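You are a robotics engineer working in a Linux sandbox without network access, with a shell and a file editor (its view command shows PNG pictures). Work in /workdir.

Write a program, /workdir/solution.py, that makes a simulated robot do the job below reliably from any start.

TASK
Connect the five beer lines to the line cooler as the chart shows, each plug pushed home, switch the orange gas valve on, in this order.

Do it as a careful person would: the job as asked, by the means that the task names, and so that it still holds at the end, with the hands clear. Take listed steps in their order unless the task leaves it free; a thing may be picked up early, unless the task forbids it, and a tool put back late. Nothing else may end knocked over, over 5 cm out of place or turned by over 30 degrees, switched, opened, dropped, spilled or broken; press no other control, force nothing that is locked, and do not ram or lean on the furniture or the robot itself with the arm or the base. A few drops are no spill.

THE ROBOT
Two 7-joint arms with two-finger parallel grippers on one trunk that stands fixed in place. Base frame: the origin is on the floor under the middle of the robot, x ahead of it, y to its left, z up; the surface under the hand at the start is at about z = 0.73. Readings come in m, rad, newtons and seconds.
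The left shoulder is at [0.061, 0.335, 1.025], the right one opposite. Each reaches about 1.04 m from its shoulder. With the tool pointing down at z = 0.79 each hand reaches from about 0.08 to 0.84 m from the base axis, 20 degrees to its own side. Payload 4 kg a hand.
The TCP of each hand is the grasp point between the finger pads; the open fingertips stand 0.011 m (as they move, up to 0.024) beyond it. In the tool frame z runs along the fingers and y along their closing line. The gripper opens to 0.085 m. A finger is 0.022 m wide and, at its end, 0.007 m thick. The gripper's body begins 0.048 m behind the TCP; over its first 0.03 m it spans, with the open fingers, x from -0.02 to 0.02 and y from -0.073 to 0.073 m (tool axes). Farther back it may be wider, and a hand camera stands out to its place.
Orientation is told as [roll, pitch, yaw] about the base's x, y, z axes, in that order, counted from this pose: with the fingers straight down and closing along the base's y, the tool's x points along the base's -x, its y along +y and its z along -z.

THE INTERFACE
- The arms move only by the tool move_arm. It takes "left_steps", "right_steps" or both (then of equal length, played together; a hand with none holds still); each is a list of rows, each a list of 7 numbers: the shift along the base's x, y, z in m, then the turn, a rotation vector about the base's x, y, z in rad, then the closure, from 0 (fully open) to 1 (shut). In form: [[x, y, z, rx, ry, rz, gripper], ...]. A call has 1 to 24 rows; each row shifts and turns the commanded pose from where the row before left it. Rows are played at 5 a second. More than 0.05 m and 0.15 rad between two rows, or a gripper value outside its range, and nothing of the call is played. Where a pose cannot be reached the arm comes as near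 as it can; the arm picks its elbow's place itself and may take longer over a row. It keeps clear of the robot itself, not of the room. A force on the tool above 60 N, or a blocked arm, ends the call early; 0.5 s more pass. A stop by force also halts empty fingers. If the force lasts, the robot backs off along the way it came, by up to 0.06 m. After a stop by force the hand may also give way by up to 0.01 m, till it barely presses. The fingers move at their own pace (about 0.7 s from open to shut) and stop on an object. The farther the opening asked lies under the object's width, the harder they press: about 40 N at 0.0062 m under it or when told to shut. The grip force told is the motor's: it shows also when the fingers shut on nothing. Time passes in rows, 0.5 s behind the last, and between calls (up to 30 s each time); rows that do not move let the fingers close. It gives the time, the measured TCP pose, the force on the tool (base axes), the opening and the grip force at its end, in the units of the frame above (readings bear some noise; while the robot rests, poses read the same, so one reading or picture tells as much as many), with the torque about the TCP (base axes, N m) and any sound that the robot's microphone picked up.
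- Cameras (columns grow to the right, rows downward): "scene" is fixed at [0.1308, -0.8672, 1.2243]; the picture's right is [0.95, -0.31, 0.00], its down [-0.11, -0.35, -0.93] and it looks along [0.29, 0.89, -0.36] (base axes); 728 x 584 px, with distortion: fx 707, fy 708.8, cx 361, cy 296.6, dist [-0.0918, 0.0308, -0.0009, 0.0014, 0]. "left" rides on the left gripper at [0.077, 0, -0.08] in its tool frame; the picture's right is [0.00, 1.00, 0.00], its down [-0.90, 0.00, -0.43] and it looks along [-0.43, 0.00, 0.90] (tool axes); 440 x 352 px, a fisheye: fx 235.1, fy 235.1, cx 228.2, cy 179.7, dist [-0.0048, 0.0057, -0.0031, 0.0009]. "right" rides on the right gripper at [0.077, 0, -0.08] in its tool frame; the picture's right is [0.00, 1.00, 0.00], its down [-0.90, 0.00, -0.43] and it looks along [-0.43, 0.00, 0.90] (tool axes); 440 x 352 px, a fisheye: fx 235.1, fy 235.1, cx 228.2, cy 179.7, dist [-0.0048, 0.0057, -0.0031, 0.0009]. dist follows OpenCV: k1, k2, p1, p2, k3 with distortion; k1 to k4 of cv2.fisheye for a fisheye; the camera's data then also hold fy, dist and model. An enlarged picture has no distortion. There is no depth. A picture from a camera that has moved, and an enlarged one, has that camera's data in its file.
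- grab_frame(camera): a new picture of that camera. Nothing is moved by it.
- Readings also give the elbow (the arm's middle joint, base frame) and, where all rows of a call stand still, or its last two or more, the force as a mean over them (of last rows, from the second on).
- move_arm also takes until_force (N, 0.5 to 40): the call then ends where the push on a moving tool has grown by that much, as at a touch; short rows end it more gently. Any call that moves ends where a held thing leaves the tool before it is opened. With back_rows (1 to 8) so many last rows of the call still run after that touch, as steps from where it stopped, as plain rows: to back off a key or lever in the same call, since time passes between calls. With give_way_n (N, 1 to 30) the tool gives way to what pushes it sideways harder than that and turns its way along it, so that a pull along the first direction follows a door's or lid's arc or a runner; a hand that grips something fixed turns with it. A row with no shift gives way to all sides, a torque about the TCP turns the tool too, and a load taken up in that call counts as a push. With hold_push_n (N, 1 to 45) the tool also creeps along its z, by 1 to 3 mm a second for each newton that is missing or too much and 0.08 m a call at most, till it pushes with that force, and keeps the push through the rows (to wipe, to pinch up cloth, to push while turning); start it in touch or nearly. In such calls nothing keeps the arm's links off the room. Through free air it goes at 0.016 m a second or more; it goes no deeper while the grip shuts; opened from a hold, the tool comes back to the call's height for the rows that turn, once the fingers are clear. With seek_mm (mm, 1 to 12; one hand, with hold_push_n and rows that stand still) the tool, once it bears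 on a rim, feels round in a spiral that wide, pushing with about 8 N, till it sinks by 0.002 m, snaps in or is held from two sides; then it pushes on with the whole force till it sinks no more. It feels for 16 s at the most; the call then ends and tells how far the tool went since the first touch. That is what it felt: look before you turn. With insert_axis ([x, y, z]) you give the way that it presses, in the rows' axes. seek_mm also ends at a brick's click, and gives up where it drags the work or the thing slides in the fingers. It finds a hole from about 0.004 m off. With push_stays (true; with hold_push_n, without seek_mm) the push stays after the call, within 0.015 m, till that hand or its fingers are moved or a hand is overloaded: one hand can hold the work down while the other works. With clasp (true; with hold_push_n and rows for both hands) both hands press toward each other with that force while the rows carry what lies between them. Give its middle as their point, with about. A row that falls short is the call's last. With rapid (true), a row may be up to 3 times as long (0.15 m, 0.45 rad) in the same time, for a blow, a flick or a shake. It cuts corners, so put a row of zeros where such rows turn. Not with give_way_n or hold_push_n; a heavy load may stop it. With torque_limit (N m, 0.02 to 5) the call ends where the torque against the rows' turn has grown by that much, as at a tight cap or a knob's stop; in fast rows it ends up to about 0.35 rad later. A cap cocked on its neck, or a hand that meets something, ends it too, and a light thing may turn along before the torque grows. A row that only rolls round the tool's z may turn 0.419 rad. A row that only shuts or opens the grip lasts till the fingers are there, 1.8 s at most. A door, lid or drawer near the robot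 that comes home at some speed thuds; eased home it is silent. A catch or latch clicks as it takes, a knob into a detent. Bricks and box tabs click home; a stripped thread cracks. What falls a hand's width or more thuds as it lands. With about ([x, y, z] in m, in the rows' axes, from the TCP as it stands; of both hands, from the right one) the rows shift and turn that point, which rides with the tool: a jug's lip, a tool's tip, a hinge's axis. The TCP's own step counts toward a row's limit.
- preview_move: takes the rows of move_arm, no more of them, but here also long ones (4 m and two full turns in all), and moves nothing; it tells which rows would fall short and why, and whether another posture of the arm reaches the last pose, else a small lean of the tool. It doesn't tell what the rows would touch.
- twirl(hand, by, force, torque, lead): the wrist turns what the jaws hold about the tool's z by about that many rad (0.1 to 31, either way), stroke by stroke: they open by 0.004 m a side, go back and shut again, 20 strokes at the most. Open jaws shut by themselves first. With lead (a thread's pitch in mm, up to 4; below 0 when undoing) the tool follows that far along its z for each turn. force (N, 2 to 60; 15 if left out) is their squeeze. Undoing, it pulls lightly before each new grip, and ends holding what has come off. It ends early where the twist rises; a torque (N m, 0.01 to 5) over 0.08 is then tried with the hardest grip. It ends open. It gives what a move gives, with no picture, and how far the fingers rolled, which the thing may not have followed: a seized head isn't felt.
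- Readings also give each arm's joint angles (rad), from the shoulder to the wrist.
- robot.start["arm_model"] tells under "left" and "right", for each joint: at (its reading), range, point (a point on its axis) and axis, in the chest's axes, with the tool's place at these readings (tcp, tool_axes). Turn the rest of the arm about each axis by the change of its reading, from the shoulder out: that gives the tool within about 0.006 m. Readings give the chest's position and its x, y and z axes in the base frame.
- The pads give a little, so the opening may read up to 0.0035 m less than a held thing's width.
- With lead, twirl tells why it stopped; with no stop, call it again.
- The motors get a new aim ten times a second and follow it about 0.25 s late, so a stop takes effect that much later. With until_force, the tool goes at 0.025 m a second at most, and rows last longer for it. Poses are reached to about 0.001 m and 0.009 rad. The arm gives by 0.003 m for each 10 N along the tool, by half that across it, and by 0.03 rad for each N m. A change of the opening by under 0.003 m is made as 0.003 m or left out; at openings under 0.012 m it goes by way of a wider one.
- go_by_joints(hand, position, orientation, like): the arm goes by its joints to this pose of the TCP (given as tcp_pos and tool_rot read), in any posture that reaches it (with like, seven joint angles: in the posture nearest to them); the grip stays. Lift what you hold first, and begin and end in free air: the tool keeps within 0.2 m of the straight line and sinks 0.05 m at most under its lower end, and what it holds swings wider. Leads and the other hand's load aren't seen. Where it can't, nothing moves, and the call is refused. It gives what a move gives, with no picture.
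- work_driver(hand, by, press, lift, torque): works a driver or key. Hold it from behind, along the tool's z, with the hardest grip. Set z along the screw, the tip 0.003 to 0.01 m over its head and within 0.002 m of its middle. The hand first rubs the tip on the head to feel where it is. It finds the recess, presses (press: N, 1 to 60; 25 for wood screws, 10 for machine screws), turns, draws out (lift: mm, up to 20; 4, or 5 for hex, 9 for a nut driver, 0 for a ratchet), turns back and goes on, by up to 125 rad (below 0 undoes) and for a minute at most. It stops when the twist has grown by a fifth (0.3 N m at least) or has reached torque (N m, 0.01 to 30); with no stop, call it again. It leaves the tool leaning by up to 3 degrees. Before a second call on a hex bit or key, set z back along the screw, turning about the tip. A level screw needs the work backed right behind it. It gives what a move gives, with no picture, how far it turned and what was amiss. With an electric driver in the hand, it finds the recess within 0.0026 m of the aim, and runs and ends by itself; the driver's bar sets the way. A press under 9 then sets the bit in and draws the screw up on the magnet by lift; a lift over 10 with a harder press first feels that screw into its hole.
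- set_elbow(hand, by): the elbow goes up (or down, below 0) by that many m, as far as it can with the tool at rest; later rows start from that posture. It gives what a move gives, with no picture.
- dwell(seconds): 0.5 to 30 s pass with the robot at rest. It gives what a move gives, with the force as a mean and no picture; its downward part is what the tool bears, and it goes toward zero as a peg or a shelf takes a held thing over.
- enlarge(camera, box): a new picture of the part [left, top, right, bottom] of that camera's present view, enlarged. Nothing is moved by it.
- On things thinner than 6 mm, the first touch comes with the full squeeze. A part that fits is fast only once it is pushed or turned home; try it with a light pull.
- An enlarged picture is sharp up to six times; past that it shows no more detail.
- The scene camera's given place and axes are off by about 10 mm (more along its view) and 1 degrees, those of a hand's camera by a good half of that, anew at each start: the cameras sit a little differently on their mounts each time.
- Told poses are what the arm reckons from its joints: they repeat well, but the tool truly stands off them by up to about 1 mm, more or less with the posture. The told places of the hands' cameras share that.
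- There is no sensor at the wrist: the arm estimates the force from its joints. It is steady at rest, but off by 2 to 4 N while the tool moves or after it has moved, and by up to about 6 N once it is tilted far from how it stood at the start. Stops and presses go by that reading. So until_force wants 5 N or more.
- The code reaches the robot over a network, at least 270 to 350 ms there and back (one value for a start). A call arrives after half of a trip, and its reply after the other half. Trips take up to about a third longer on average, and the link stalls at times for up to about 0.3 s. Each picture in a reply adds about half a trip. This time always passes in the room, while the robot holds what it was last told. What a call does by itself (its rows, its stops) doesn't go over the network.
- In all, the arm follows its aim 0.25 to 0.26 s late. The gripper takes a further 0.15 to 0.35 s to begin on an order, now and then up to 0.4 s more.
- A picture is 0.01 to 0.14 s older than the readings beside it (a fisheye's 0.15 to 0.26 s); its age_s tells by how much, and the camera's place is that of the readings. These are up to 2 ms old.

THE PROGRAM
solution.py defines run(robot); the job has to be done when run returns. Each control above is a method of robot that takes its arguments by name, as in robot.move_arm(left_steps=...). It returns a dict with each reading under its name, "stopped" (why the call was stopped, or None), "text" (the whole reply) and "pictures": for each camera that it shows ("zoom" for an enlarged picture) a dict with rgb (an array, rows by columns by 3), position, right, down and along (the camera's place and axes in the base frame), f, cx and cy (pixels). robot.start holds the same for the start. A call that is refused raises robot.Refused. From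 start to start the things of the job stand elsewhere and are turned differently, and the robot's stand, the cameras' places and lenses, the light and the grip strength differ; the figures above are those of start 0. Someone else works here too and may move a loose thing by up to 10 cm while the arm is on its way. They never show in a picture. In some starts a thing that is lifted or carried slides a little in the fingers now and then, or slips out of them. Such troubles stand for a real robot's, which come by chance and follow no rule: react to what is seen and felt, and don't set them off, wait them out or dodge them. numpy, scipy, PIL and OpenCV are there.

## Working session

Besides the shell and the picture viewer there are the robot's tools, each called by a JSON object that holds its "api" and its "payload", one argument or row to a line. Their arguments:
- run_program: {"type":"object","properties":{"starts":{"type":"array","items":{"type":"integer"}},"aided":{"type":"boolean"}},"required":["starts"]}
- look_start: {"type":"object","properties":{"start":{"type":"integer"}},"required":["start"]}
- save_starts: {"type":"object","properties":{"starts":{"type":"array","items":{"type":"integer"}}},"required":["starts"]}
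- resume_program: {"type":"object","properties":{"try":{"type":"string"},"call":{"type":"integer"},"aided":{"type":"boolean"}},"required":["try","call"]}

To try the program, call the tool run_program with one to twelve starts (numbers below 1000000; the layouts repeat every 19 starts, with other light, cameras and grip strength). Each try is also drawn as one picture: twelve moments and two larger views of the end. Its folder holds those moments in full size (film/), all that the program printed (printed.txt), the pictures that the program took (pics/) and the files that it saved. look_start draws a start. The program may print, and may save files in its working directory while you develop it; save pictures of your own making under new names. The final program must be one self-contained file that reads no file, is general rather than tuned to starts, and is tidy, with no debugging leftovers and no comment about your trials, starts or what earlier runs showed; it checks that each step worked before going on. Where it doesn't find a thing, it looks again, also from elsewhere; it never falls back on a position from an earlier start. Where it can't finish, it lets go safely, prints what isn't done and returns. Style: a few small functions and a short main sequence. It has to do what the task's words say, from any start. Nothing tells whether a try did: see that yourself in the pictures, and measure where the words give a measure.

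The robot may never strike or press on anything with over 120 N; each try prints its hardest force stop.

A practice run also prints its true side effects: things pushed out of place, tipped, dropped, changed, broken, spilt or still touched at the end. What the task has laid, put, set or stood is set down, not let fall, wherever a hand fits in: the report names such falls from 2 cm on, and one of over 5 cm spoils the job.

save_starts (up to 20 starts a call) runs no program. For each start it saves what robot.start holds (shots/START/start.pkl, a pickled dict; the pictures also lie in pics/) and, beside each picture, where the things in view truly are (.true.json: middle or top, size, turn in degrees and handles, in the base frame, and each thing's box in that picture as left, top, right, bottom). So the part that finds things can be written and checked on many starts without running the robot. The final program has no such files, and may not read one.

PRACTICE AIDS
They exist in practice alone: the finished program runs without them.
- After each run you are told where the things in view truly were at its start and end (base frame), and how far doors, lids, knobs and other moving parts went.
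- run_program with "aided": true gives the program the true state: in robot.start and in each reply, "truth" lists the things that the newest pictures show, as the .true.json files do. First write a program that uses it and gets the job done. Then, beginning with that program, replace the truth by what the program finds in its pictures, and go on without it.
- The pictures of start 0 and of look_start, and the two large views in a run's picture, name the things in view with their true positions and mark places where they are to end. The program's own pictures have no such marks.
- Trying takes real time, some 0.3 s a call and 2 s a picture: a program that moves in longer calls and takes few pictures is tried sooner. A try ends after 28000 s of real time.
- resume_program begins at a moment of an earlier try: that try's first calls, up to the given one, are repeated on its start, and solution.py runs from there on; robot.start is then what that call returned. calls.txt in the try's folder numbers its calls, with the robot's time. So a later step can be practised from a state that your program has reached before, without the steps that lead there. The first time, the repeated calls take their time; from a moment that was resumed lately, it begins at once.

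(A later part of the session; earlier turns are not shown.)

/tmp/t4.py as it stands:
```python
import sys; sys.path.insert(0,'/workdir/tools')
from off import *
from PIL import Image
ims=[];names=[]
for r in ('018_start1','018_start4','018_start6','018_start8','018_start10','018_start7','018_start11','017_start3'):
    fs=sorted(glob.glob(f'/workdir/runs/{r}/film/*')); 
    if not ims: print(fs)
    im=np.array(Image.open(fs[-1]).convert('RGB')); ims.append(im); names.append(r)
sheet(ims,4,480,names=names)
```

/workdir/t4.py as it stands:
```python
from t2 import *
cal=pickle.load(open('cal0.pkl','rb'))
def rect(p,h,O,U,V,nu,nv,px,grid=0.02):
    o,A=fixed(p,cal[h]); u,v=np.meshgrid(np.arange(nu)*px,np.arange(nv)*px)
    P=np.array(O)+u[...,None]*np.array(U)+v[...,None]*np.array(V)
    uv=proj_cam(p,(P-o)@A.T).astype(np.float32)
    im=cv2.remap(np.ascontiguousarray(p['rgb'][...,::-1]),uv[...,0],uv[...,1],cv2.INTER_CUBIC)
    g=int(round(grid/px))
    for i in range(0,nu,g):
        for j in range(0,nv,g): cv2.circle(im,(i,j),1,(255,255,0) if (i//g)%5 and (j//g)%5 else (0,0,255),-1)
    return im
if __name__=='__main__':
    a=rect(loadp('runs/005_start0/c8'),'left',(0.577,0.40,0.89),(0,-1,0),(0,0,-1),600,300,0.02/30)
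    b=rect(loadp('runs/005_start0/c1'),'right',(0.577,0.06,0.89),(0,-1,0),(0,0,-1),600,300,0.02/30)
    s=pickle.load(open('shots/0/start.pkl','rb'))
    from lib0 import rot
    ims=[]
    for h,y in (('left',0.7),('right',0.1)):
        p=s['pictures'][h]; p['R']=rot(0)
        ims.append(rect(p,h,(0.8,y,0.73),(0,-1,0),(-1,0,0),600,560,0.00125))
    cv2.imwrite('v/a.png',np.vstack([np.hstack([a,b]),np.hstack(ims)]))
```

```bash
cd /workdir/src; sed -n 280,312p d_moves.py; cat b_cell.py
```

```text
def pull_clear(cell, socket, view, plug, line, neighbours):
    """Pulls a plug that can't be taken where it lies to a better place, by its body or else by its line."""
    for place, pose in holds_along(cell, view, socket.colour, [plug, *line[1::2]], neighbours):
        if (way := choose_pull(cell, socket, view, plug, line, pose)) is not None:
            if take_hold(cell, view, socket.colour, place, pose, neighbours):
                pull(cell, socket.colour, plug, way)
            return let_go(cell)
    print('NOTE no hold', len(line))  # DEV


def hoist(cell, socket, anchor):
    """Swings the held line up over its connected plug, which draws its hanging end onto the counter, and down aside."""
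    hand, start, out = cell.left, cell.left.pose, -anchor.row.inward
    tether = start.at + FINGERTIP * start.axes[:, 2] - (anchor.hole + (PLUG_FRONT - PLUG_COLLAR) * out)
    side = unit(socket.hole - anchor.hole)
    for way in (unit(tether) + UP, UP - 0.3 * out, UP + side + 0.3 * out, side + 0.45 * out):
        goal = shifted(start, (np.linalg.norm(tether) - 0.03) * unit(way) - tether)
        if cell.room(between(hand.aim, goal, 0.02)) > 0.005:
            hand.move(goal, guard=10)
    cell.last_seen[socket.colour] = anchor.hole + 0.18 * out


def free_plug(cell, socket, plug, neighbours, turn):
    """Looks for the line of a plug that lies badly, at either of its ends, and pulls the plug clear."""
    look_down(cell, plug.at - 0.05 * plug.axis - 0.05 * cell.cooler.inward, turn)
    view = cell.left.look(plug.at - 0.06 * plug.axis, 0.48)
    ends = [(end, trace_line(cell, view, socket.colour, end)) for end in (plug, Plug(plug.at, -plug.axis))]
    pull_clear(cell, socket, view, *ends[len(ends[0][1]) < 4 < len(ends[1][1])], neighbours)


def fetch_end(cell, socket, turn):
    """Follows a line from its connected plug to where it goes out of sight, and brings that end into the open."""


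# ---------------------------------------------------------------- the sockets

class Row:
    """Five sockets side by side in an upright face, counted from the left."""

    def __init__(self, middle, yaw, pitch):
        self.middle, self.yaw, self.pitch = middle, yaw, pitch
        self.sightings = []

    @property
    def inward(self):
        return heading(self.yaw)

    @property
    def left(self):
        return heading(self.yaw + np.pi / 2)

    @property
    def holes(self):
        return self.middle + np.outer(2 - np.arange(5), self.left * self.pitch)

    def box(self, middle, half):
        """A box placed in the row's own axes: inward, left and up."""
        return Box(self.middle + level_axes(self.yaw) @ middle, level_axes(self.yaw), np.array(half))

    def signs(self, view, image, width):
        """What stands over each socket, seen from straight ahead."""
        return [view.warp(image, grid(hole + 0.0205 * UP, -self.left, -UP, width, 0.026, 0.0005))
                for hole in self.holes]


def dark_spots(view, size):
    """The pixels at the middles of dark, oval spots of about that size on a light ground."""
    grey = view.grey()
    ground = cv2.morphologyEx(grey, cv2.MORPH_CLOSE, np.ones((int(size) * 2 + 3,) * 2, np.uint8))
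    dark = 1 - grey / np.maximum(ground, 1)
    spots = []
    for pixels in blobs((dark > 0.4) & (ground > 35), max(4, 0.12 * size ** 2)):
        spread = np.linalg.eigvalsh(np.cov(pixels.T, bias=True)) + 1 / 12
        filled = (len(pixels) + 1.5) / (4 * np.pi * np.sqrt(spread.prod()))
        if filled > 0.92 and spread[1] < 6 * spread[0] and 4 * np.sqrt(spread[1]) < 1.9 * size:
            spots.append(np.average(pixels, 0, dark[pixels[:, 1], pixels[:, 0]] - 0.35))
    return np.reshape(spots, (-1, 2))


def spot_row(view, pitch):
    """The row of sockets with that pitch, or None unless the view shows all five of its holes."""
    spots = dark_spots(view, 2 * HOLE_RADIUS * view.focal[0] / 0.29)
    spots = spots[view.rays(spots)[:, 2] < -0.2]
    points = view.on_plane(spots, (COUNTER_Z + SOCKET_HEIGHT) * UP, UP)
    best, least = None, 0.005
    for a, b in itertools.combinations(points, 2):
        scale = 4 * pitch / np.linalg.norm(a - b)
        if abs(scale - 1) < 0.085 and abs(a[1] - b[1]) > abs(a[0] - b[0]):
            misses = [np.linalg.norm(points - (a + k * (b - a)), axis=1).min() for k in (0.25, 0.5, 0.75)]
            cost = max(misses) + 0.02 * abs(scale - 1)
            if cost < least:
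                yaw = yaw_of(np.cross((a - b) * np.sign(a[1] - b[1]), UP))
                best, least = Row((a + b) / 2, yaw, pitch), cost
    return best


def sight_holes(view, row):
    """The numbers and the pixels of the row's holes that the view shows."""
    spots = dark_spots(view, 2 * HOLE_RADIUS * view.focal[0] / np.linalg.norm(row.middle - view.origin))
    offsets = view.on_plane(spots, row.middle, row.inward)[:, None] - row.holes
    best, most = (np.zeros(0, int), np.zeros((0, 2))), 2.0
    for offset in offsets[np.linalg.norm(offsets, axis=-1) < 0.024]:
        spot, number = np.nonzero(np.linalg.norm(offsets - offset, axis=-1) < 0.009)
        votes = len(set(number)) - np.linalg.norm(offset) / 0.015
        if len(number) >= 3 and votes + 1 > most:
            best, most = (number, spots[spot]), votes + 1
    return best


def adjust(rows, hands):
    """Fits the rows' places and the cameras' mounts to all sightings of the holes."""
    def misses(values):
        for hand, mount in zip(hands, values[:12].reshape(2, 6)):
            hand.mount = mount.copy()
        found = [values[:12] / np.tile([0.02] * 3 + [0.03] * 3, 2)]
        for row, place, guess in zip(rows, values[12:].reshape(-1, 4), start[12:].reshape(-1, 4)):
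            row.middle, row.yaw = place[:3].copy(), place[3]
            found.append((place - guess) / (0.1, 0.1, 0.02, 0.2))
            for hand, view, numbers, pixels in row.sightings:
                view.remount(hand.mount)
                found.append((view.project(row.holes[numbers]) - pixels).ravel())
        return np.concatenate(found)

    start = np.concatenate([hand.mount for hand in hands] + [[*row.middle, row.yaw] for row in rows])
    misses(optimize.least_squares(misses, start, loss="soft_l1", f_scale=0.7, x_scale=0.01).x)


class Cell:
    """What is known of the workplace: the hands, the two rows of sockets and what stands in the way."""

    def __init__(self, robot):
        self.left, self.right = self.hands = Hand(robot, "left"), Hand(robot, "right")
        self.cooler = self.rail = self.valve = None
        self.fixtures, self.filled, self.last_seen, self.misses = [], set(), {}, []

    @property
    def counter(self):
        return (self.cooler.middle[2] + self.rail.middle[2]) / 2 - SOCKET_HEIGHT

    @property
    def units(self):
        """The cooler, the rail and the fobs on it."""
        return [self.cooler.box((0.07, 0, 0), (0.07, 0.134, 0.06)), self.rail.box((0.03, 0, 0), (0.03, 0.154, 0.031)),
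                self.rail.box((0.03, 0, 0), (0.022, 0.142, 0.148))]

    @property
    def obstacles(self):
        plugs = [s.row.box((-0.018, (2 - s.number) * s.row.pitch, 0), (0.018, 0.008, 0.008)) for s in self.filled]
        return self.units + plugs + self.fixtures

    def room(self, poses, gap=0.025):
        """The least distance between a hand in these poses and the obstacles."""
        outline = hand_outline(gap)
        return clearance(np.array([pose.at + outline @ pose.axes.T for pose in poses]), self.obstacles).min()

    def travel(self, hand, goal):
        """Moves the empty hand to the goal, as high as it takes to clear everything. True on arrival."""
        for z in (self.counter + 0.075, self.counter + 0.14, TRAVEL_Z):
            way = [hand.aim, *(at_height(pose, max(z, pose.at[2])) for pose in (hand.aim, goal)), goal]
            crossing = [hand.eased(pose) for pose in between(way[1], way[2], 0.02)]
            if self.room(crossing, hand.opening) > min(0.015, self.room(way[1:3], hand.opening) - 0.001):
                break
        return hand.move(*way[1:], settle=True)


def find_row(hand, pitch, side):
    """Looks along the counter, from that side on, for the row with that pitch."""
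    for y, yaw, x in ((0.18, 0, 0.35), (0.28, 0, 0.38), (0.08, 0, 0.38), (0.2, -0.15, 0.43), (0.36, 0, 0.33), (0, 0, 0.33)):
        hand.move(Pose(np.array([x, side * y, TRAVEL_Z]), attitude(side * yaw, lean=0.42)), settle=True)
        ahead = hand.pose.at + hand.pose.axes @ (CAMERA_AT + CAMERA_LOOKS)
        row = spot_row(hand.look(ahead, 2.0), pitch) or spot_row(hand.look(), pitch)
        if row:
            return row
    raise CannotFinish("the sockets were not found")


def survey_row(cell, hand, row, wanted=4):
    """Sights the row's holes from several sides, which also calibrates the hand's camera."""
    angles = ((0, 0, 0.3), (0, 0.45, 0.4), (0.5, 0, 0.45), (0, 0, 0.75), (-0.5, 0, 0.45), (0, -0.45, 0.4),
              (0.3, 0.3, 0.6), (-0.3, -0.3, 0.6), (0.3, 0, 0.2), (-0.3, 0, 0.2))
    for yaw, roll, lean in angles:
        pose = facing(row.middle + 0.012 * UP, attitude(row.yaw + yaw, roll, lean), 0.23)
        if wanted and hand.reaches(pose) and cell.room([pose], FULL_GAP) > 0.02 and cell.travel(hand, pose):
            view = hand.look()
            numbers, pixels = sight_holes(view, row)
            if len(numbers):
                row.sightings.append((hand, view, numbers, pixels))
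                adjust([cell.cooler, cell.rail], cell.hands)
                wanted -= 1
    if wanted > 1:
        raise CannotFinish("the sockets could not be measured")


def ready(hand):
    """A pose high over the counter, between the shoulder and the middle."""
    return Pose(hand.shoulder + (0.32, -0.16 * np.sign(hand.shoulder[1]), 0.0), attitude(0))


def park(cell):
    """Takes the right hand out of the left one's way."""
    cell.travel(cell.right, Pose(cell.right.shoulder + (0.25, -0.3, 0.0), attitude(0)))


def unwind(cell):
    """Brings the left arm back to its usual posture, if it has left that."""
    hand = cell.left
    if hand.contorted:
        hand.move(at_height(hand.aim, max(hand.aim.at[2], TRAVEL_Z + 0.04)))
        hand.rearrange(ready(hand))


def survey(cell):
    left, right = cell.hands
    left.rearrange(ready(left))
    right.rearrange(ready(right))
    cell.cooler, cell.rail = find_row(left, COOLER_PITCH, 1), find_row(right, RAIL_PITCH, -1)
    survey_row(cell, right, cell.rail)
    cell.valve = find_valve(cell)
    cell.fixtures.append(Box(cell.valve.pivot + 0.023 * heading(cell.valve.yaw) - 0.03 * UP, level_axes(cell.valve.yaw),
                             np.array([0.036, 0.012, 0.031])))
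    park(cell)
    survey_row(cell, left, cell.rail)
    survey_row(cell, left, cell.cooler)


# ---------------------------------------------------------------- the chart

class Socket(namedtuple("Socket", "row number colour")):
    @property
    def hole(self):
        return self.row.holes[self.number]

    def plug(self, short=0.0):
        """A plug in line with this socket and that far short of home."""
        return Plug(self.hole - (PLUG_FRONT + short) * self.row.inward, self.row.inward)


def chart_point(along, row):
    """Flat chart coordinates: along the bars from their middle, and down from the top bar."""
    return np.stack(np.broadcast_arrays(along, np.multiply(row, BAR_PITCH)), -1).astype(np.float32)


def through(homography, points):
    return cv2.perspectiveTransform(points.reshape(1, -1, 2), homography).reshape(points.shape)


def spot_chart(view):
    """The homography from the chart to the picture and the bars' colours from the top, or None."""
    tints = np.dstack([view.tints[name] for name in COLOURS])
    bars = []
    for layer in np.moveaxis(tints, -1, 0):
        for pixels in blobs(layer > 0.5, 50):
            ends, width = bar_of(pixels)
            length = np.linalg.norm(ends[1] - ends[0])
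            if 5 * width < length < 25 * width and len(pixels) > 0.8 * length * width:
                rays = view.rays(ends)
                bars.append(ends if np.cross(rays[0], rays[1])[2] < 0 else ends[::-1])

    def shares(rows):
        u, v = np.round(through(homography, chart_point(np.linspace(-0.45, 0.45, 15) * BAR_LENGTH, rows[:, None]))).T
        return tints[v.clip(0, len(tints) - 1).astype(int), u.clip(0, tints.shape[1] - 1).astype(int)].mean(0)

    best, most = None, 3.3
    for upper, lower in itertools.permutations(bars, 2):
        if view.rays(upper)[:, 2].sum() < view.rays(lower)[:, 2].sum():
            continue
        for first, second in itertools.combinations(range(5), 2):
            corners = chart_point(np.array([-0.5, 0.5, -0.5, 0.5]) * BAR_LENGTH, [first, first, second, second])
            homography = cv2.getPerspectiveTransform(corners, np.vstack([upper, lower]).astype(np.float32))
            on_bars = shares(np.arange(5.0))
            rows, colours = optimize.linear_sum_assignment(-on_bars)
            score = on_bars[rows, colours].sum() - shares(np.arange(4) + 0.5).sum() + 0.1 * (second - first)
            if score > most and on_bars[rows, colours].min() > 0.4:
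                best, most = (homography, [COLOURS[k] for k in colours]), score
    return best


def chart_box(view, homography):
    """The chart as an obstacle, placed by the size of its bars in the view."""
    flat = chart_point(np.array([-0.5, 0.5, -0.5, 0.5]) * BAR_LENGTH, [0, 0, 4, 4])
    rays = view.rays(through(homography, flat)) @ view.axes
    _, turn, shift = cv2.solvePnP(np.c_[flat, np.zeros(4)], rays[:, :2] / rays[:, 2:], np.eye(3), None,
                                  flags=cv2.SOLVEPNP_IPPE)
    axes = view.axes @ cv2.Rodrigues(turn)[0]
    middle = view.origin + view.axes @ shift.ravel() + axes @ (-0.013, 0.045, 0.04)
    return Box(middle, axes, np.array([0.148, 0.125, 0.046]))


def match_numerals(cell, view, homography):
    """For each bar, the cooler port under the numeral that stands beside the bar; None if unclear."""
    signs = np.median([cell.cooler.signs(seen, seen.grey(), 0.02) for _, seen, _, _ in cell.cooler.sightings], 0)
    likeness = np.zeros((5, 5))
    for bar in range(5):
        for pixel in (0.00058, 0.00063, 0.00068):
            flat = grid(chart_point(0.705 * BAR_LENGTH, bar), np.array([1, 0]), np.array([0, 1]), 0.04, 0.046, pixel)
            pixels = through(homography, flat.astype(np.float32))
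            patch = cv2.remap(view.grey(), pixels[..., 0], pixels[..., 1], cv2.INTER_LINEAR)
            scores = [cv2.matchTemplate(patch, sign.astype(np.float32), cv2.TM_CCOEFF_NORMED).max() for sign in signs]
            likeness[bar] = np.maximum(likeness[bar], scores)
    ranked = sorted((likeness[range(5), ports].sum(), ports) for ports in itertools.permutations(range(5)))
    return ranked[-1][1] if ranked[-1][0] > max(3.0, ranked[-2][0] + 0.15) else None


def outlet_numbers(rail):
    """For each colour, the fob outlet under the label of that colour."""
    shares = np.mean([[np.mean(rail.signs(view, view.tints[name], 0.05), (1, 2)) for name in COLOURS]
                      for _, view, _, _ in rail.sightings], 0)
    colours, numbers = optimize.linear_sum_assignment(-shares)
    if shares[colours, numbers].min() < 0.1:
        raise CannotFinish("the labels of the fob outlets could not be read")
    return dict(zip(COLOURS, numbers))


def read_chart(cell):
    """For each colour, its two sockets: the cooler port and the fob outlet."""
    hand, row, outlets = cell.left, cell.cooler, outlet_numbers(cell.rail)
    for side, yaw, back in ((0.2, 0.35, 0.13), (0.3, 0.1, 0.1), (0.1, 0.7, 0.1), (0, 0, 0.15), (-0.4, 0, 0.15)):
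        pose = at_height(Pose(row.middle + side * row.left - back * row.inward, attitude(row.yaw + yaw, lean=0.6)), 1.0)
        cell.travel(hand, pose)
        view = hand.look()
        chart = spot_chart(view)
        if chart:
            view = hand.look(chart_box(view, chart[0]).at, 0.36)
            chart = spot_chart(view)
        ports = chart and match_numerals(cell, view, chart[0])
        if ports:
            cell.fixtures.append(chart_box(view, chart[0]))
            return {colour: (Socket(row, port, colour), Socket(cell.rail, outlets[colour], colour))
                    for colour, port in zip(chart[1], ports)}
    raise CannotFinish("the chart could not be read")
```

```bash
cd /workdir/src; cat c_plugs.py; diff ../src_v020/d_moves.py d_moves.py | sed -n 1,200p; ls /workdir /workdir/runs | head -120
```

```text
# ---------------------------------------------------------------- seeing plugs

# Colour on a plug's body and line; none beside them, on its tip or on its collar.
PLUG_STENCIL = ((-12, 12, (0, 3, 5), 1.0), (-30, -24, (0, 1), 0.3), (-12, 12, (11,), -0.3), (-30, -20, (7,), -0.2),
                (19, 31, (0, 2, 5), -0.6), (-19, -17, (0, 2, 4), -0.2))


def hidden(cell, view, point):
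    """Whether an obstacle stands between the camera and the point."""
    return clearance(np.linspace(point, view.origin, 150), cell.obstacles).min() < 0.001


def spot_plugs(cell, view, colour):
    """The loose plugs of that colour that the view shows, taken to lie on the counter."""
    (plan, points), (unseen, _) = (view.plan(image, cell.counter + PLUG_RADIUS)
                                   for image in (view.tints[colour], view.others(colour)))
    plugs = []
    for at, yaw, score in matches(plan, unseen, points, PLUG_STENCIL, 0.85):
        if not hidden(cell, view, at):
            plug, misfit = fit_plug([view], colour, Plug(at, heading(yaw)), np.eye(3), (0.003, 0.003, 0, 0, 0, 0.1))
            DBG.append((colour, plug, score, misfit))  # DEV
            if score - 2 * misfit > 0.78:
                plugs.append(plug)
    return plugs


DBG = []  # DEV
def sketch(plug, origin, rays, blur, bleed):
    """How much of the plug's colour each ray would meet, and where it passes the plug: along it and aside."""
    slant = rays @ plug.axis
    sine = np.sqrt(1 - slant ** 2)
    offset = origin - plug.at
    aside = np.abs(np.cross(rays, plug.axis) @ offset) / sine
    along = (offset @ plug.axis - slant * (rays @ offset)) / sine ** 2
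    parts = [(PLUG_FRONT, PLUG_TIP, 0.004, 0), (-PLUG_FRONT, PLUG_FRONT, 0.97 * PLUG_RADIUS, 1),
             (PLUG_COLLAR, -PLUG_FRONT, 0.005, 0), (PLUG_COLLAR - 0.01, PLUG_COLLAR, LINE_RADIUS, 1)]
    parts.sort(key=lambda part: -max(part[0] - offset @ plug.axis, offset @ plug.axis - part[1]))
    colour = np.zeros(len(rays))
    for first, last, radius, coloured in parts:
        chord = np.abs(slant) * np.sqrt(np.maximum(radius ** 2 - aside ** 2, 0))
        inside = np.minimum(radius - aside, np.minimum(along - first, last - along) * sine + chord)
        colour += (coloured - colour) * np.clip(0.5 + (inside + (2 * coloured - 1) * bleed) / blur, 0, 1)
    return colour, along, aside


def sample(view, image, plug, blur, strip):
    """The rays that pass within strip of the plug's axis, the colour along each, and how far each counts.

    The image's layers are the plug's colour and that of other lines, which may cover it.
    """
    across = unit(np.cross(plug.axis, plug.at - view.origin))
    points = grid(plug.at, across, unit(np.cross(plug.at - view.origin, across)), 0.028, 0.07, 0.0005)
    own, other = np.moveaxis(view.warp(image, points), -1, 0)
    clear = 1 - cv2.dilate(other, np.ones((5, 5)))
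    seen, share = (cv2.GaussianBlur(layer, (0, 0), blur / 0.002).ravel() for layer in (own * clear, clear))
    rays = unit(points.reshape(-1, 3) - view.origin)
    _, along, aside = sketch(plug, view.origin, rays, blur, 0)
    near = (aside < strip) & (along > PLUG_COLLAR - 0.004) & (along < PLUG_TIP + 0.003)
    return rays[near], (seen / (share + 1e-3))[near], clear.ravel()[near]


def fit_plug(views, colour, guess, axes, spread, strip=PLUG_RADIUS + 0.002):
    """The plug that best explains the views, and how ill it does so (0 to 1).

    It may differ from the guess by about spread: three shifts along the columns of axes, then three turns about them.
    Only what lies within strip of its axis counts.
    """
    def varied(values):
        change = values[:6] * spread
        return Plug(guess.at + axes @ change[:3], Rotation.from_rotvec(axes @ change[3:]).apply(guess.axis))

    def sampled(values):
        return [sample(view, image, varied(values), blur, strip) for view, image in zip(views, images)]

    def misses(values, samples):
        bleed = 0.001 * np.tanh(values[6] / 5)
        return np.concatenate([(sketch(varied(values), view.origin, rays, blur, bleed)[0] - seen) * weights
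                               for view, (rays, seen, weights) in zip(views, samples)])

    images, values = [np.dstack([view.tints[colour], view.others(colour)]) for view in views], np.zeros(7)
    for blur in (0.005, 0.0025, 0.0012):
        values = optimize.least_squares(lambda values, samples: np.r_[0.6 * misses(values, samples), values], values,
                                        args=(sampled(values),), max_nfev=25).x
    samples = sampled(values)
    weights = np.concatenate([weights for _, _, weights in samples])
    return varied(values), np.abs(misses(values, samples)).sum() / weights.sum() if weights.mean() > 0.3 else 1.0


def locate_plug(cell, views, colour, plug):
    """The plug, so far known from the first view alone, as both views show it; or None.

    It may lie flat, on top of lines, or nose down with its tail held up by its own line.
    """
    ray = (views[0].origin - plug.at) / (views[0].origin - plug.at)[2]
    best, least, floor = None, 0.13, cell.counter + PLUG_RADIUS
    for lift, droop in ((0, 0), (0.005, 0.25), (0.012, 0.55), (0.01, 0), (0.019, 0.9), (0.022, 0.2)):
        guess = Plug(plug.at + lift * ray, unit(plug.axis - np.tan(droop) * ray))
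        fit, misfit = fit_plug(views, colour, guess, level_axes(yaw_of(guess.axis)), (0.003, 0.002, 0.001, 0, 0.03, 0.05))
        print('MISFIT2', lift, droop, round(misfit, 3), _pl(fit), _err(fit, colour))  # DEV
        if misfit < least and fit.at[2] > floor - 0.002:
            best, least = Plug(np.r_[fit.at[:2], max(fit.at[2], floor)], fit.axis), misfit - 0.01
    return best


def sight_plugs(cell, view):
    """The loose plugs that the view shows, by colour; the cell remembers where they were."""
    plugs = {colour: spot_plugs(cell, view, colour) for colour in COLOURS}
    cell.last_seen.update({colour: np.mean([plug.at for plug in found], 0) for colour, found in plugs.items() if found})
    return plugs


def trace_line(cell, view, colour, plug, steps=26):
    """Places along the plug's line, 0.01 m apart, each pointing the way to the plug.

    The best few hundred paths are followed side by side, which bridges the stretches where the line is covered.
    """
    image = cv2.GaussianBlur(view.tints[colour] + 0.4 * view.others(colour), (0, 0), 1.0)
    tail = plug.at + np.outer((PLUG_COLLAR, PLUG_COLLAR - 0.01), plug.axis)
    start, onward = view.on_plane(view.project(tail), (cell.counter + LINE_RADIUS) * UP, UP)
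    turns, paths = np.linspace(-0.7, 0.7, 15), np.array([[start, start + 1e-4 * unit(onward - start)]])
    scores, peaks, best, most = np.zeros(1), np.zeros(1), paths[0], 0
    while len(paths) and paths.shape[1] < steps + 2:
        yaws = yaw_of((paths[:, -1] - paths[:, -2]).T)[:, None] + turns
        strides = 0.01 * np.stack([np.cos(yaws), np.sin(yaws), 0 * yaws], -1)
        ends = paths[:, -1:] + strides
        seen = np.mean([view.warp(image, ends - k * strides) for k in (0, 0.33, 0.67)], 0)
        fresh = np.linalg.norm(ends[:, :, None] - paths[:, None], axis=-1).min(-1) > 0.006
        totals = (scores[:, None] + seen * fresh - 0.4 - 0.7 * turns ** 2).ravel()
        order = np.argsort(-totals)
        order = order[totals[order] > peaks[order // len(turns)] - 2.0]
        cells = np.round(np.c_[ends.reshape(-1, 3)[order] / 0.003, yaws.ravel()[order] / 0.25])
        order = order[np.sort(np.unique(cells, axis=0, return_index=True)[1])[:200]]
        paths = np.concatenate([paths[order // len(turns)], ends.reshape(-1, 1, 3)[order]], 1)
        scores, peaks = totals[order], np.maximum(peaks[order // len(turns)], totals[order])
        if len(paths) and scores[0] > most:
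            best, most = paths[0], scores[0]
    return [Plug(at, unit(nearer - farther)) for nearer, at, farther in zip(best[1:], best[2:], best[3:])]


def centre_on_line(view, colour, place):
    """The place moved sideways to where the view shows the line, which may hang in the air."""
    strip = grid(place.at, np.cross(UP, place.axis), place.axis, 0.04, 0.016, 0.001)
    shown = ndimage.gaussian_filter1d(view.warp(view.tints[colour], strip).mean(0), 1.5)
    middle = strip[len(strip) // 2]
    return Plug(middle[np.argmax(shown - 15 * np.linalg.norm(middle - place.at, axis=1))], place.axis)


def crowding(views, colour, points):
    """How surely something of that colour is at each point of a grid: some view shows it and none sees through it."""
    shown, free = [], []
    for view in views:
        ray = (points - view.origin) @ view.tool_axes
        past_fingers = ray[..., 2] * (CAMERA_AT[0] - 0.011) > -ray[..., 0] * (FINGERTIP - CAMERA_AT[2])
        shown.append(view.warp(view.tints[colour], points) * past_fingers)
        free.append(view.warp(1 - view.tints[colour], points) * past_fingers)
    return np.minimum(np.max(shown, 0), 1 - np.max(free, 0))
269a270,280
> def take_hold(cell, view, colour, place, pose, neighbours):
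>     """Hovers over a place on a plug or a line, looks again and closes on it. True if the fingers hold something."""
>     cell.travel(cell.left, hover(pose))
>     views = [view, cell.left.look(place.at, 0.15)]
>     centred = centre_on_line(views[1], colour, place)
>     pose = shifted(pose, centred.at - place.at)
>     print('HOLD', place.at, np.round(1000 * (centred.at - place.at)))  # DEV
>     cell.misses.append(place.at)
>     return feasible(cell, pose) and seize(cell, pose, landings(cell, views, colour, centred, pose, neighbours)[0])
> 
> 
272,273c283
<     hand, colour = cell.left, socket.colour
<     for place, pose in holds_along(cell, view, colour, [plug, *line[1::2]], neighbours):
---
>     for place, pose in holds_along(cell, view, socket.colour, [plug, *line[1::2]], neighbours):
275,284c285,287
<             cell.travel(hand, hover(pose))
<             views = [view, hand.look(place.at, 0.15)]
<             centred = centre_on_line(views[1], colour, place)
<             pose = shifted(pose, centred.at - place.at)
<             print('HOLD', place.at, np.round(1000 * (centred.at - place.at)))  # DEV
<             if feasible(cell, pose) and seize(cell, pose, landings(cell, views, colour, centred, pose, neighbours)[0]):
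<                 pull(cell, colour, plug, way)
<             let_go(cell)
<             cell.misses.append(place.at)
<             return
---
>             if take_hold(cell, view, socket.colour, place, pose, neighbours):
>                 pull(cell, socket.colour, plug, way)
>             return let_go(cell)
287a291,302
> def hoist(cell, socket, anchor):
>     """Swings the held line up over its connected plug, which draws its hanging end onto the counter, and down aside."""
>     hand, start, out = cell.left, cell.left.pose, -anchor.row.inward
>     tether = start.at + FINGERTIP * start.axes[:, 2] - (anchor.hole + (PLUG_FRONT - PLUG_COLLAR) * out)
>     side = unit(socket.hole - anchor.hole)
>     for way in (unit(tether) + UP, UP - 0.3 * out, UP + side + 0.3 * out, side + 0.45 * out):
>         goal = shifted(start, (np.linalg.norm(tether) - 0.03) * unit(way) - tether)
>         if cell.room(between(hand.aim, goal, 0.02)) > 0.005:
>             hand.move(goal, guard=10)
>     cell.last_seen[socket.colour] = anchor.hole + 0.18 * out
> 
> 
297,299c312,314
<     """Follows a line from its connected plug to where it goes out of sight, and pulls that end into the open."""
<     for other in [other for other in cell.filled if other.colour == socket.colour]:
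<         look_down(cell, other.hole - 0.14 * other.row.inward - SOCKET_HEIGHT * UP, turn)
---
>     """Follows a line from its connected plug to where it goes out of sight, and brings that end into the open."""
>     for anchor in [other for other in cell.filled if other.colour == socket.colour]:
>         look_down(cell, anchor.hole - 0.14 * anchor.row.inward - SOCKET_HEIGHT * UP, turn)
301c316
<         line = [Plug(place.at, -place.axis) for place in trace_line(cell, view, socket.colour, other.plug(), 64)[::-1]]
---
>         line = [Plug(place.at, -place.axis) for place in trace_line(cell, view, socket.colour, anchor.plug(), 64)[::-1]]
303c318
<         if len(line) > 12:
---
>         if len(line) > 12 and before_sockets(cell, line[0].at) < COUNTER_DEPTH - 0.025:
304a320,324
>         elif len(line) > 12:
>             for place, pose in holds_along(cell, view, socket.colour, line[:10], [])[:1]:
>                 if take_hold(cell, view, socket.colour, place, pose, []):
>                     hoist(cell, socket, anchor)
>                 let_go(cell)
400a421
>     It turns the plug while towing it, which keeps the line from swinging over the counter's edge.
403c424
<     hand, inward = cell.left, socket.row.inward
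---
>     hand, inward, left = cell.left, socket.row.inward, socket.row.left
405,408c426,431
<     start = in_hand(hand.pose, held).at
<     lifted = shifted(hand.aim, (height - start[2]) * UP)
<     back = min(0.0, (socket.hole - start) @ inward - LANE) * inward
<     turned = holding(held, Plug(np.r_[(start + back)[:2], height], inward), 0)
---
>     start = in_hand(hand.pose, held)
>     lifted = shifted(hand.aim, (height - start.at[2]) * UP)
>     to_lane, aside = (socket.hole - start.at) @ inward - LANE, (socket.hole - start.at) @ left
>     clear = shifted(lifted, min(to_lane, 0) * inward)
>     towed = start.at + to_lane * inward + aside * (aside * (start.axis @ left) > 0) * left
>     turned = holding(held, Plug(np.r_[towed[:2], height], inward), 0)
410c433
<     if hand.move(lifted, shifted(lifted, back), turned, before, shifted(home, -STAGE * inward), guard=12, settle=True):
---
>     if hand.move(lifted, clear, turned, before, shifted(home, -STAGE * inward), guard=12, settle=True):
413c436
<         hand.move(shifted(lifted, back), guard=15)
---
>         hand.move(clear, guard=15)
554a578,587
> def urgency(cell, colour):
>     """Lines go first whose plugs connected lines would cover: before the rail, then right under the ports.
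> 
>     Among equals it is the one nearest to the counter's edge, which another line could sweep off.
>     """
>     at = cell.last_seen.get(colour, on_counter(cell, 0, 1))
>     back, side = before_sockets(cell, at), (at - cell.cooler.middle) @ cell.cooler.left
>     return side < -0.12, back < 0.09 and -0.12 < side < 0.13, back
> 
> 
556d588
<     """Connects first the lines whose plugs lie where the connected lines will come to hang."""
563c595
<     slack, waiting = on_counter(cell, 0.2, -0.24), list(lines)
---
>     waiting = list(lines)
565c597
<         colour = min(waiting, key=lambda name: np.linalg.norm(cell.last_seen.get(name, slack + 1) - slack))
---
>         colour = max(waiting, key=lambda name: urgency(cell, name))
/workdir:
cal0.pkl
cam0.py
e1.py
e2.py
e3.py
e4.py
lib0.py
mont.py
pics
runs
shots
solution.py
src
src_v012
src_v014
src_v017
src_v019
src_v020
start0
t1.py
t2.py
t3.py
t4.py
t5.py
t6.py
t7.py
t8.py
t9.py
tools
v

/workdir/runs:
002_start0
003_start0
004_start0
005_start0
006_start0
007_start2
007_start8
008_start0
009_start0
010_start0
010_start8
011_start0
011_start8
012_start0
012_start12
012_start15
012_start18
012_start3
012_start5
013_start15
014_start0
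014_start11
014_start18
014_start3
014_start5
014_start7
015_start3
016_start0
017_start0
017_start11
017_start18
017_start2
017_start3
017_start7
018_start1
018_start10
018_start11
018_start4
018_start6
018_start7
018_start8
018_start9
019_start13
019_start14
019_start16
019_start17
019_start18
019_start6
019_start8
019_start9
020_start0
020_start12
020_start13
020_start14
020_start15
020_start16
020_start17
020_start5
020_start9
021_start9
022_start11
022_start17
022_start18
022_start2
022_start3
022_start5
022_start7
022_start9
```

```bash
cd /workdir; cp -r src src_v022; ls runs/022_start2 | head -30; ls runs/022_start2/film; cat tools/brief2.sh; cat tools/show.py; sh tools/brief2.sh 022_start2 | cut -c1-260 | head -60; nproc
```

```text
calls.txt
film
film.png
log.txt
pics
printed.txt
solution.py
start_info.pkl
v001_find_row.pkl
v002_find_row.pkl
v003_survey_row.pkl
v004_survey_row.pkl
v005_survey_row.pkl
v006_survey_row.pkl
v007_find_valve.pkl
v008_sight_handle.pkl
v009_survey_row.pkl
v010_survey_row.pkl
v011_survey_row.pkl
v012_survey_row.pkl
v013_survey_row.pkl
v014_survey_row.pkl
v015_survey_row.pkl
v016_survey_row.pkl
v017_read_chart.pkl
v018_read_chart.pkl
v019_connect_lines.pkl
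v020_connect_lines.pkl
v021_find_plug.pkl
v022_close_in.pkl
00_0s.png
01_28s.png
02_69s.png
03_91s.png
04_132s.png
05_174s.png
06_261s.png
07_335s.png
08_421s.png
09_526s.png
10_722s.png
11_845s.png
for r in "$@"; do echo "#### $r"; python3 /workdir/tools/digest.py $r | cut -c1-${W:-260} | grep -v -E "^(LAG|LEFT| ~)" | tr '\n' ' ' | sed 's/=== SOCKET/\n/g; s/=== AMISS/\nAMISS/g; s/ w(0,0,0,0.024,0.0)//g'; echo; done
import sys; sys.path.insert(0,'/workdir/tools')
from off import *
S,C,d=int(sys.argv[1]),int(sys.argv[2]),sys.argv[3]
fs=[glob.glob(f'/workdir/runs/{d}/v{int(n):03d}_*')[0] for n in sys.argv[4:]]
sheet([view(f).rgb[::-1,::-1] for f in fs],C,S,names=[os.path.basename(f)[:-4] for f in fs])
#### 022_start2

 red 0.189  v21/c44 0.274,-0.060 y151 ci h h push-15.7 True 
 red -0.04  v40/c87 NOTFOUND NOTE fetch 26 [0.207  0.1189 0.7322]  HOLD [0.26 0.13 0.73] [-0. 1. 0.] gap3 ~  v58/c126 NOTFOUND NOTE fetch 26 [0.2076 0.1192 0.7322]  HOLD [0.21 0.12 0.73] [-1. 2. 0.] STOP(seize) gap3 ~  v61/c145 0.306,0.269 y117 ci w(0.14,-0.03
2
```

View /workdir/start0/pics/000_scene.png

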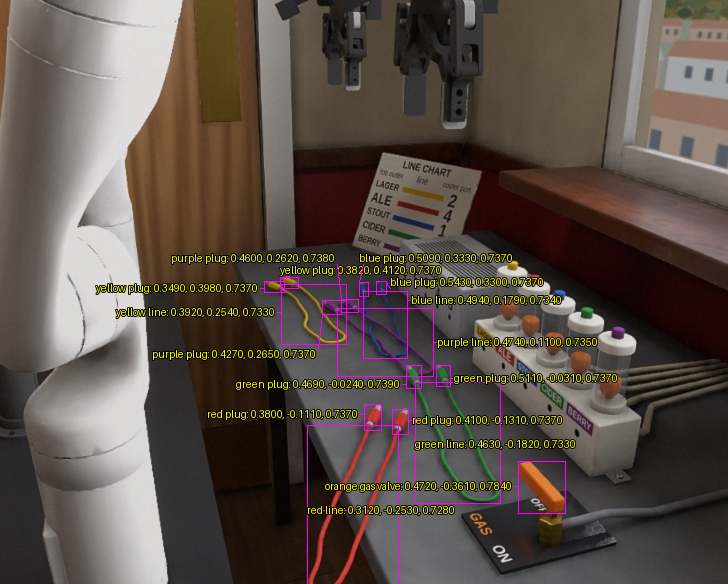

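View /workdir/runs/022_start2/film.png

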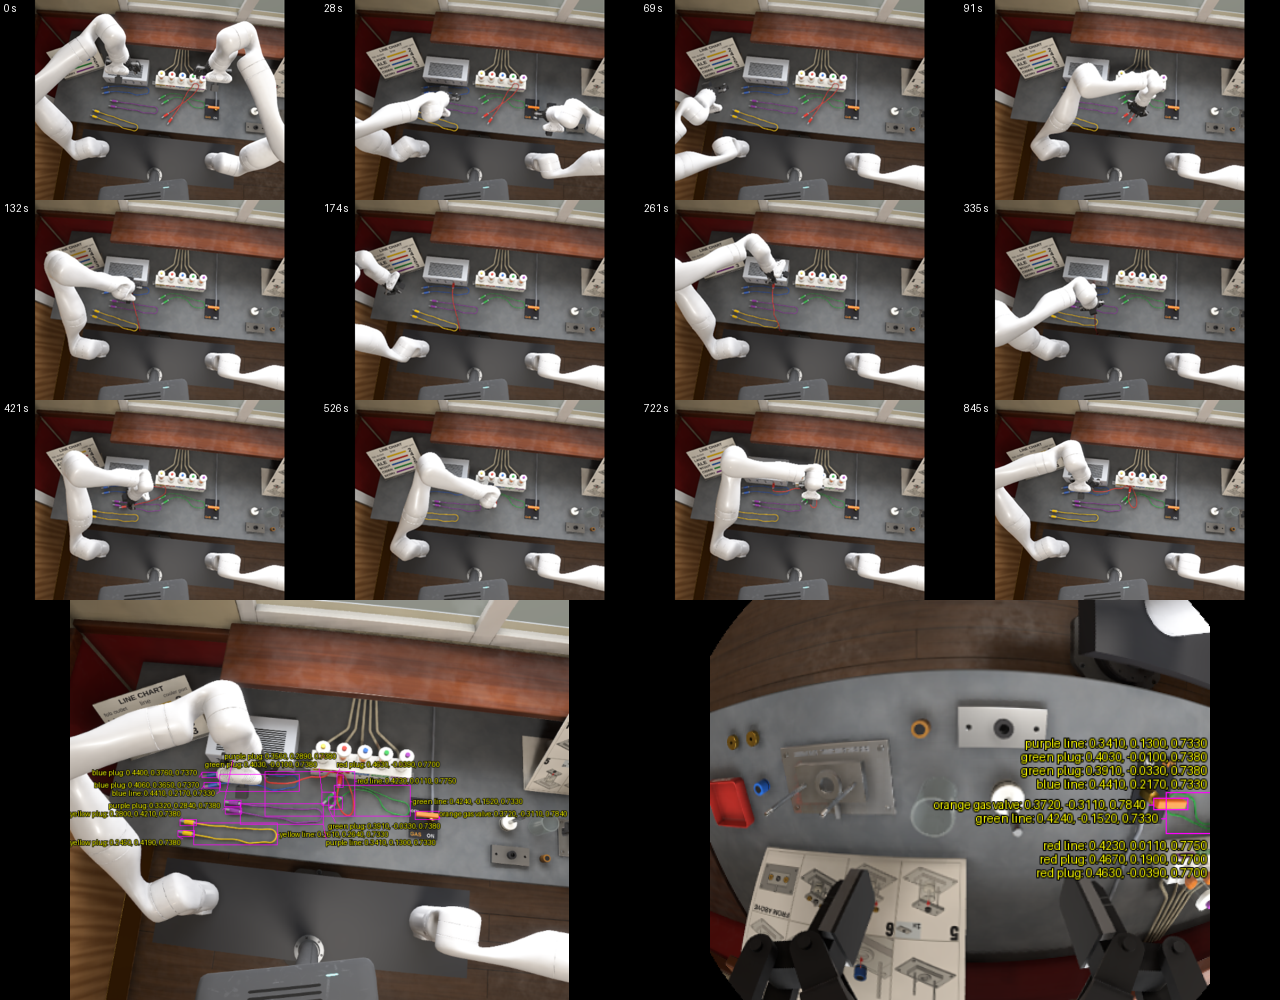

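```bash
cd /workdir; cat /tmp/t6.py; W=700 sh tools/brief2.sh 022_start2 022_start11 022_start5 | cut -c1-900
```

```text
import re,glob,pickle,numpy as np,sys
rows={}
for run in sorted(glob.glob('/workdir/runs/01[4789]_*')+glob.glob('/workdir/runs/02*_*')):
    L=open(run+'/log.txt').read().split('\n')
    f=sorted(glob.glob(run+'/v*.pkl'))
    d=pickle.load(open(f[-1],'rb'))
    if not d['cell']: continue
    xf,yc=d['cell']['rows'][0][0][:2]
    cur=None; items=[]
    for l in L:
        if m:=re.match(r'=== SOCKET (\w+) \[ *(\S+) +(\S+)',l):
            cur=dict(col=m[1],rail=float(m[3])<yc-0.16,tries=[]); items.append(cur)
        elif l.startswith('=== AMISS'): cur=None
        elif cur and (m:=re.match(r'  find_plug -> \[(.*?)\] yaw (\S+)',l)):
            p=[float(x) for x in m[1].split()]; cur['tries'].append(f'{100*(xf-p[0]):.0f}/{100*(p[1]-yc):.0f}@{m[2]}')
        elif cur and l.startswith('  find_plug -> None'): cur['tries'].append('--')
    for k,(a,b) in enumerate(zip(items[::2],items[1::2])):
        rows.setdefault((a['col'],a['rail']),[]).append(f"{run.split('/')[-1]:12s} #{k} 1st({len(a['tries'])}) {' '.join(a['tries'][:3]):38s} 2nd({len(b['tries'])}) {' '.join(b['tries'][:5])}")
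for k in sorted(rows):
    print(k[0],'rail first' if k[1] else 'cooler first')
    for r in rows[k]: print('  ',r)
#### 022_start2

 red 0.189  v21/c44 0.274,-0.060 y151 ci h h push-15.7 True 
 red -0.04  v40/c87 NOTFOUND NOTE fetch 26 [0.207  0.1189 0.7322]  HOLD [0.26 0.13 0.73] [-0. 1. 0.] gap3 ~  v58/c126 NOTFOUND NOTE fetch 26 [0.2076 0.1192 0.7322]  HOLD [0.21 0.12 0.73] [-1. 2. 0.] STOP(seize) gap3 ~  v61/c145 0.306,0.269 y117 ci w(0.14,-0.036,0,0.024,0.06) h[13, 1, 4]ERR[-4, 6, -4]-None LAY PULL[ 0.02 -0.05 0. ] STOP(lay_down)  v65/c160 0.326,0.234 y109 ERR[-1, 0, -7] t96 ci z+5 r3.1 w(0,0,0,0.024,0.033) h h RIM [-14.6 -0.6 -0.2] push-35.3 False red-3.4[0.169] red-3.7[0.179] red-3.2[0.173, 2] red-3.4[0.156] red-3.8[0.163, 2] push-41. False red-3.5[0.176] red-3.6[0.157] red-3.6[0.16, 2] push-38.2 False red-3.7[0.175] red-3.9[0.158] red-3.7[0.159, 2] push-38.5 False red-3.5[0.174] red-3.7[0.157] red-3.5[0.16, 2] push-40. False red-3.7[0.175] red-3.7[0.156] red-3.6[0.16, 2] push-40.1 False red-3.5[0.175] red-3.6[0.157] red-3.5[0.158, 2] push-39.5 False red-3.8[0.173] red-
#### 022_start11

 red 0.240  v21/c44 0.250,-0.020 y163 ci r-3.5 w(0.07,-0.012,0,0.024,0.043) h h push-16.2 True 
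 red 0.010  v40/c89 NOTFOUND NOTE fetch 26 [0.2524 0.1902 0.7327]  HOLD [0.28 0.19 0.73] [0. 0. 0.] gap4 ~  v43/c106 0.300,0.324 y131 ci w(0.12,0.024,0,0.024,0.0) h h[3, 0, -2]ERR[4, 0, -1] push-20.1 True 
 green 0.190  v47/c129 0.416,0.094 y56 ci w(0.07,-0.012,0,0.024,0.035) h h push-18.6 True 
 green -0.10  v51/c151 0.454,0.072 y45 ci w(0.07,-0.012,0,0.024,0.045) gap0 SEIZE-F  v53/c161 0.480,0.077 y-17 ci w(0.12,0,-0.03,0.024,0.043) h h[-4, 1, 2]ERR[-6, 0, 2] push-18.5 True 
 blue -0.04  v57/c183 0.497,0.382 y91 CI-None HOLD [0.49 0.38 0.73] [0. 0. 0.] PULL[-0.07 0.16 0. ] ~  v60/c198 0.415,0.499 y93 ci w(0.09,-0.012,0,0.019,0.035) h h push-21.4 True 
 blue 0.390  v66/c225(3 looks) 0.425,0.297 y67 ci w(0.22,-0.024,-0.03,0.024,0.06) h h[2, 0, 1]ERR[3, 1, -1] push-14.1 True 
 purple 0.290  v70/c249 0.382,0.133 y112 ci w(0.91,0,0.03,0.019,0.043) HOLD [0.41 0.07 0.73] [-4. -3. 0.] STOP(seize) SEIZE-F  v74/c261 0.362,0.120 y112 ci w(0.25,0.036,0,0.019,0.0) h h push-14.8 True 
 purple -0.16  v79/c285(2 looks) 0.410,0.363 y94 ci w(0.97,-0.036,-0.03,0.024,0.06) HOLD [0.33 0.14 0.73] [-1. 1. 0.] gap3 PULL[ 0.02 -0.05 0. ]  v83/c300 0.412,0.358 y85 ci w(1.25,0,0,0.024,0.043) STOP(seize) h h push-20.8 True 
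 yellow 0.340  v87/c324 0.425,0.385 y85 ci w(0.02,0,0,0.019,0.0) h h push-16.5 True 
 yellow 0.070  v91/c346 0.375,0.433 y65 ci w(0.07,-0.012,0,0.024,0.045) h h push-21.3 True blu+0.4 yel+0.7 pur+0.7 red+0.4 gre+0.3 yel+0.8 red+0.6[0.109] blu+0.4[0.104] gre+0.2[0.101] pur+0.3[0.107] SUCCESS 
#### 022_start5

 red 0.19  v21/c44 0.270,0.014 y75 ci h h push-27.7 True 
 red -0.04  v25/c66 0.446,0.115 y14 ci h h push-11.3 True 
 green 0.14  v29/c85 0.412,0.023 y99 ci w(0.03,0,0,0.019,0.027) STOP(seize) h h push-17. True 
 green -0.16  v33/c105 0.479,0.072 y42 CI-None HOLD [0.41 0.02 0.73 ] [0. 0. 0.] gap4 PULL[-0.11 0.05 0. ]  v36/c117 0.424,0.075 y7 ci h h push-21.8 True 
 yellow 0.29  v40/c139 0.266,0.370 y124 ci w(0.16,0.012,0,0.019,0.0) h h push-23.2 True 
 yellow 0.019  v59/c184 NOTFOUND NOTE fetch 27 [0.2046 0.2121 0.732 ]  HOLD [0.24 0.24 0.73 ] [ 0. -1. 0.] gap4  v62/c199 0.251,0.358 y114 ci STOP(seize) h STOP(carry) LAY PULL[ 0.02 -0.05 0. ]  v66/c216 0.269,0.300 y75 ci w(0.02,0,0,0.019,0.0) h STOP(carry) LAY PULL[ 0.00 -0.05 0. ]  v70/c232 0.264,0.258 y75 ci h STOP(carry) LAY PULL[ 0.00 -0.05 0. ]  v74/c248 0.244,0.228 y86 ci STOP(seize) h STOP(carry) LAY PULL[ 0.01 -0.05 0. ]  v78/c264 0.218,0.206 y103 ci w(0.01,0,0,0.024,0.0) h STOP(carry) LAY PULL[ 0.05 -0.03 0. ]  v82/c280 0.229,0.196 y103 ci h STOP(carry) LAY PULL[ 0.03 -0.04 0. ] STOP(lay_down)  v86/c296 0.210,0.173 y117 ci h h push-15.6 True 
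 purple 0.24  v90/c317 0.323,0.396 y88 ci w(0.12,-0.024,0,0.019,0.0) STOP(seize) h h push-30.6 True 
 purple -0.22  v94/c341 0.368,0.394 y82 ci w(0.1,-0.024,0,0.024,0.06) h[3, 0, 2]ERR[1, 3, -2] h[3, 0, 2]ERR[3, 0, -2] STOP(push_home) push-1.4 False pur-0.0[0.649] pur+1.0[0.662] pur-8.0[0.548, 2] pur+2.8[0.667] pur-9.6[0.552, 2] pur+2.4[0.605] pur-7.9[0.557, 2] ~  v102/c377 0.403,-0.220 y-116 CI-None HOLD [ 0.40 -0.21 0.73 ] [0. 0. 0.] PULL[-0.08 0.09 0. ]  v105/c389 0.373,-0.215 y-50 ci z+3 r-10.4 h h RIM [-13.7 0.1 -0.6] push-16.9 True 
 blue -0.10  v109/c410 0.346,0.280 y-90 ERR[0, -6, -1] t90 ci ERR[0, -8, -1] flip-0.65 w(0.1,-0.024,0,0.024,0.049) h[3, 0, 0]ERR[0, -10, 0] h[3, 0, -1]ERR[10, -1, 1] RIM [-14.4 -2.5 -1.2] push-33.8 False ~ blu-0.0[0.654] blu+18.0[0.411] blu-7.2[0.581, 2] blu+2.4[0.682] blu-7.5[0.569, 2] blu+3.1[0.607] blu-10.1[0.581, 2]  v117/c448 0.388,-0.100 y158 CI-None HOLD [ 0.38 -0.09 0.73 ] [0. 0. 0.] PULL[-0.11 -0.05 0. ]  v122/c463(3 looks) 0.390,-0.080 y-176 HOLD [ 0.38 -0.08 0.73 ] [0. 0. 0.] PULL[-0.12 -0.00 0. ]  v125/c475 0.373,-0.056 y-162 ERR[4, 1, -6] t109 CI-None HOLD [0.33 0.07 0.73 ] [-2. -1. 0.] gap0 SEIZE-F  v128/c487 0.362,-0.079 y176 CI-None HOLD [ 0.36 -0.07 0.73 ] [0. 0. 0.] PULL[-0.09 -0.08 0. ] STOP(pull) STOP(unwind) ~  v131/c502 0.381,-0.089 y-175 CI-None HOLD [ 0.38 -0.08 0.73 ] [0. 0. 0.] PULL[-0.11 -0.13 0. ] STOP(pull)  v134/c514 0.380,-0.099 y-169 CI-None HOLD [ 0.39 -0
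 blue 0.34  v141/c548 0.387,-0.154 y179 CI-None HOLD [ 0.38 -0.15 0.73 ] [-0. -2. 0.] PULL[-0.04 -0.04 0. ]  v144/c560 0.346,-0.176 y145 ERR[-1, 0, -5] t106 ci ERR[0, 0, -5] flip-0.28 w(0.12,0.012,0,0.019,0.0) STOP(seize) h[-3, 0, 3]ERR[2, -1, -7] STOP(carry) LAY PULL[-0.05 -0.03 0. ] ~  v148/c579 0.310,-0.196 y-168 ci w(0.08,0,0,0.019,0.0) STOP(seize) h h[3, 0, -2]ERR[3, 0, -2] push-21.7 True blu+0.5[0.104] yel-0.5 pur+0.5 red-0.0 gre-0.6 yel+0.7[0.13] red+0.3 blu+0.8[0.104] gre-2.9 gre-2.2 gre-2.5 pur+1.0[0.104] 
AMISS green -0.16  gre-2.4 gre-2.5 gre-2.4 push-32.6 False gre+0.6[0.109] blu-0.0 yel-0.4 pur+0.5 red+0.1 gre-0.4 yel+0.5[0.133] red+0.5 blu+0.6[0.103] gre+0.8[0.108] pur+0.7[0.104] SUCCESS 
```

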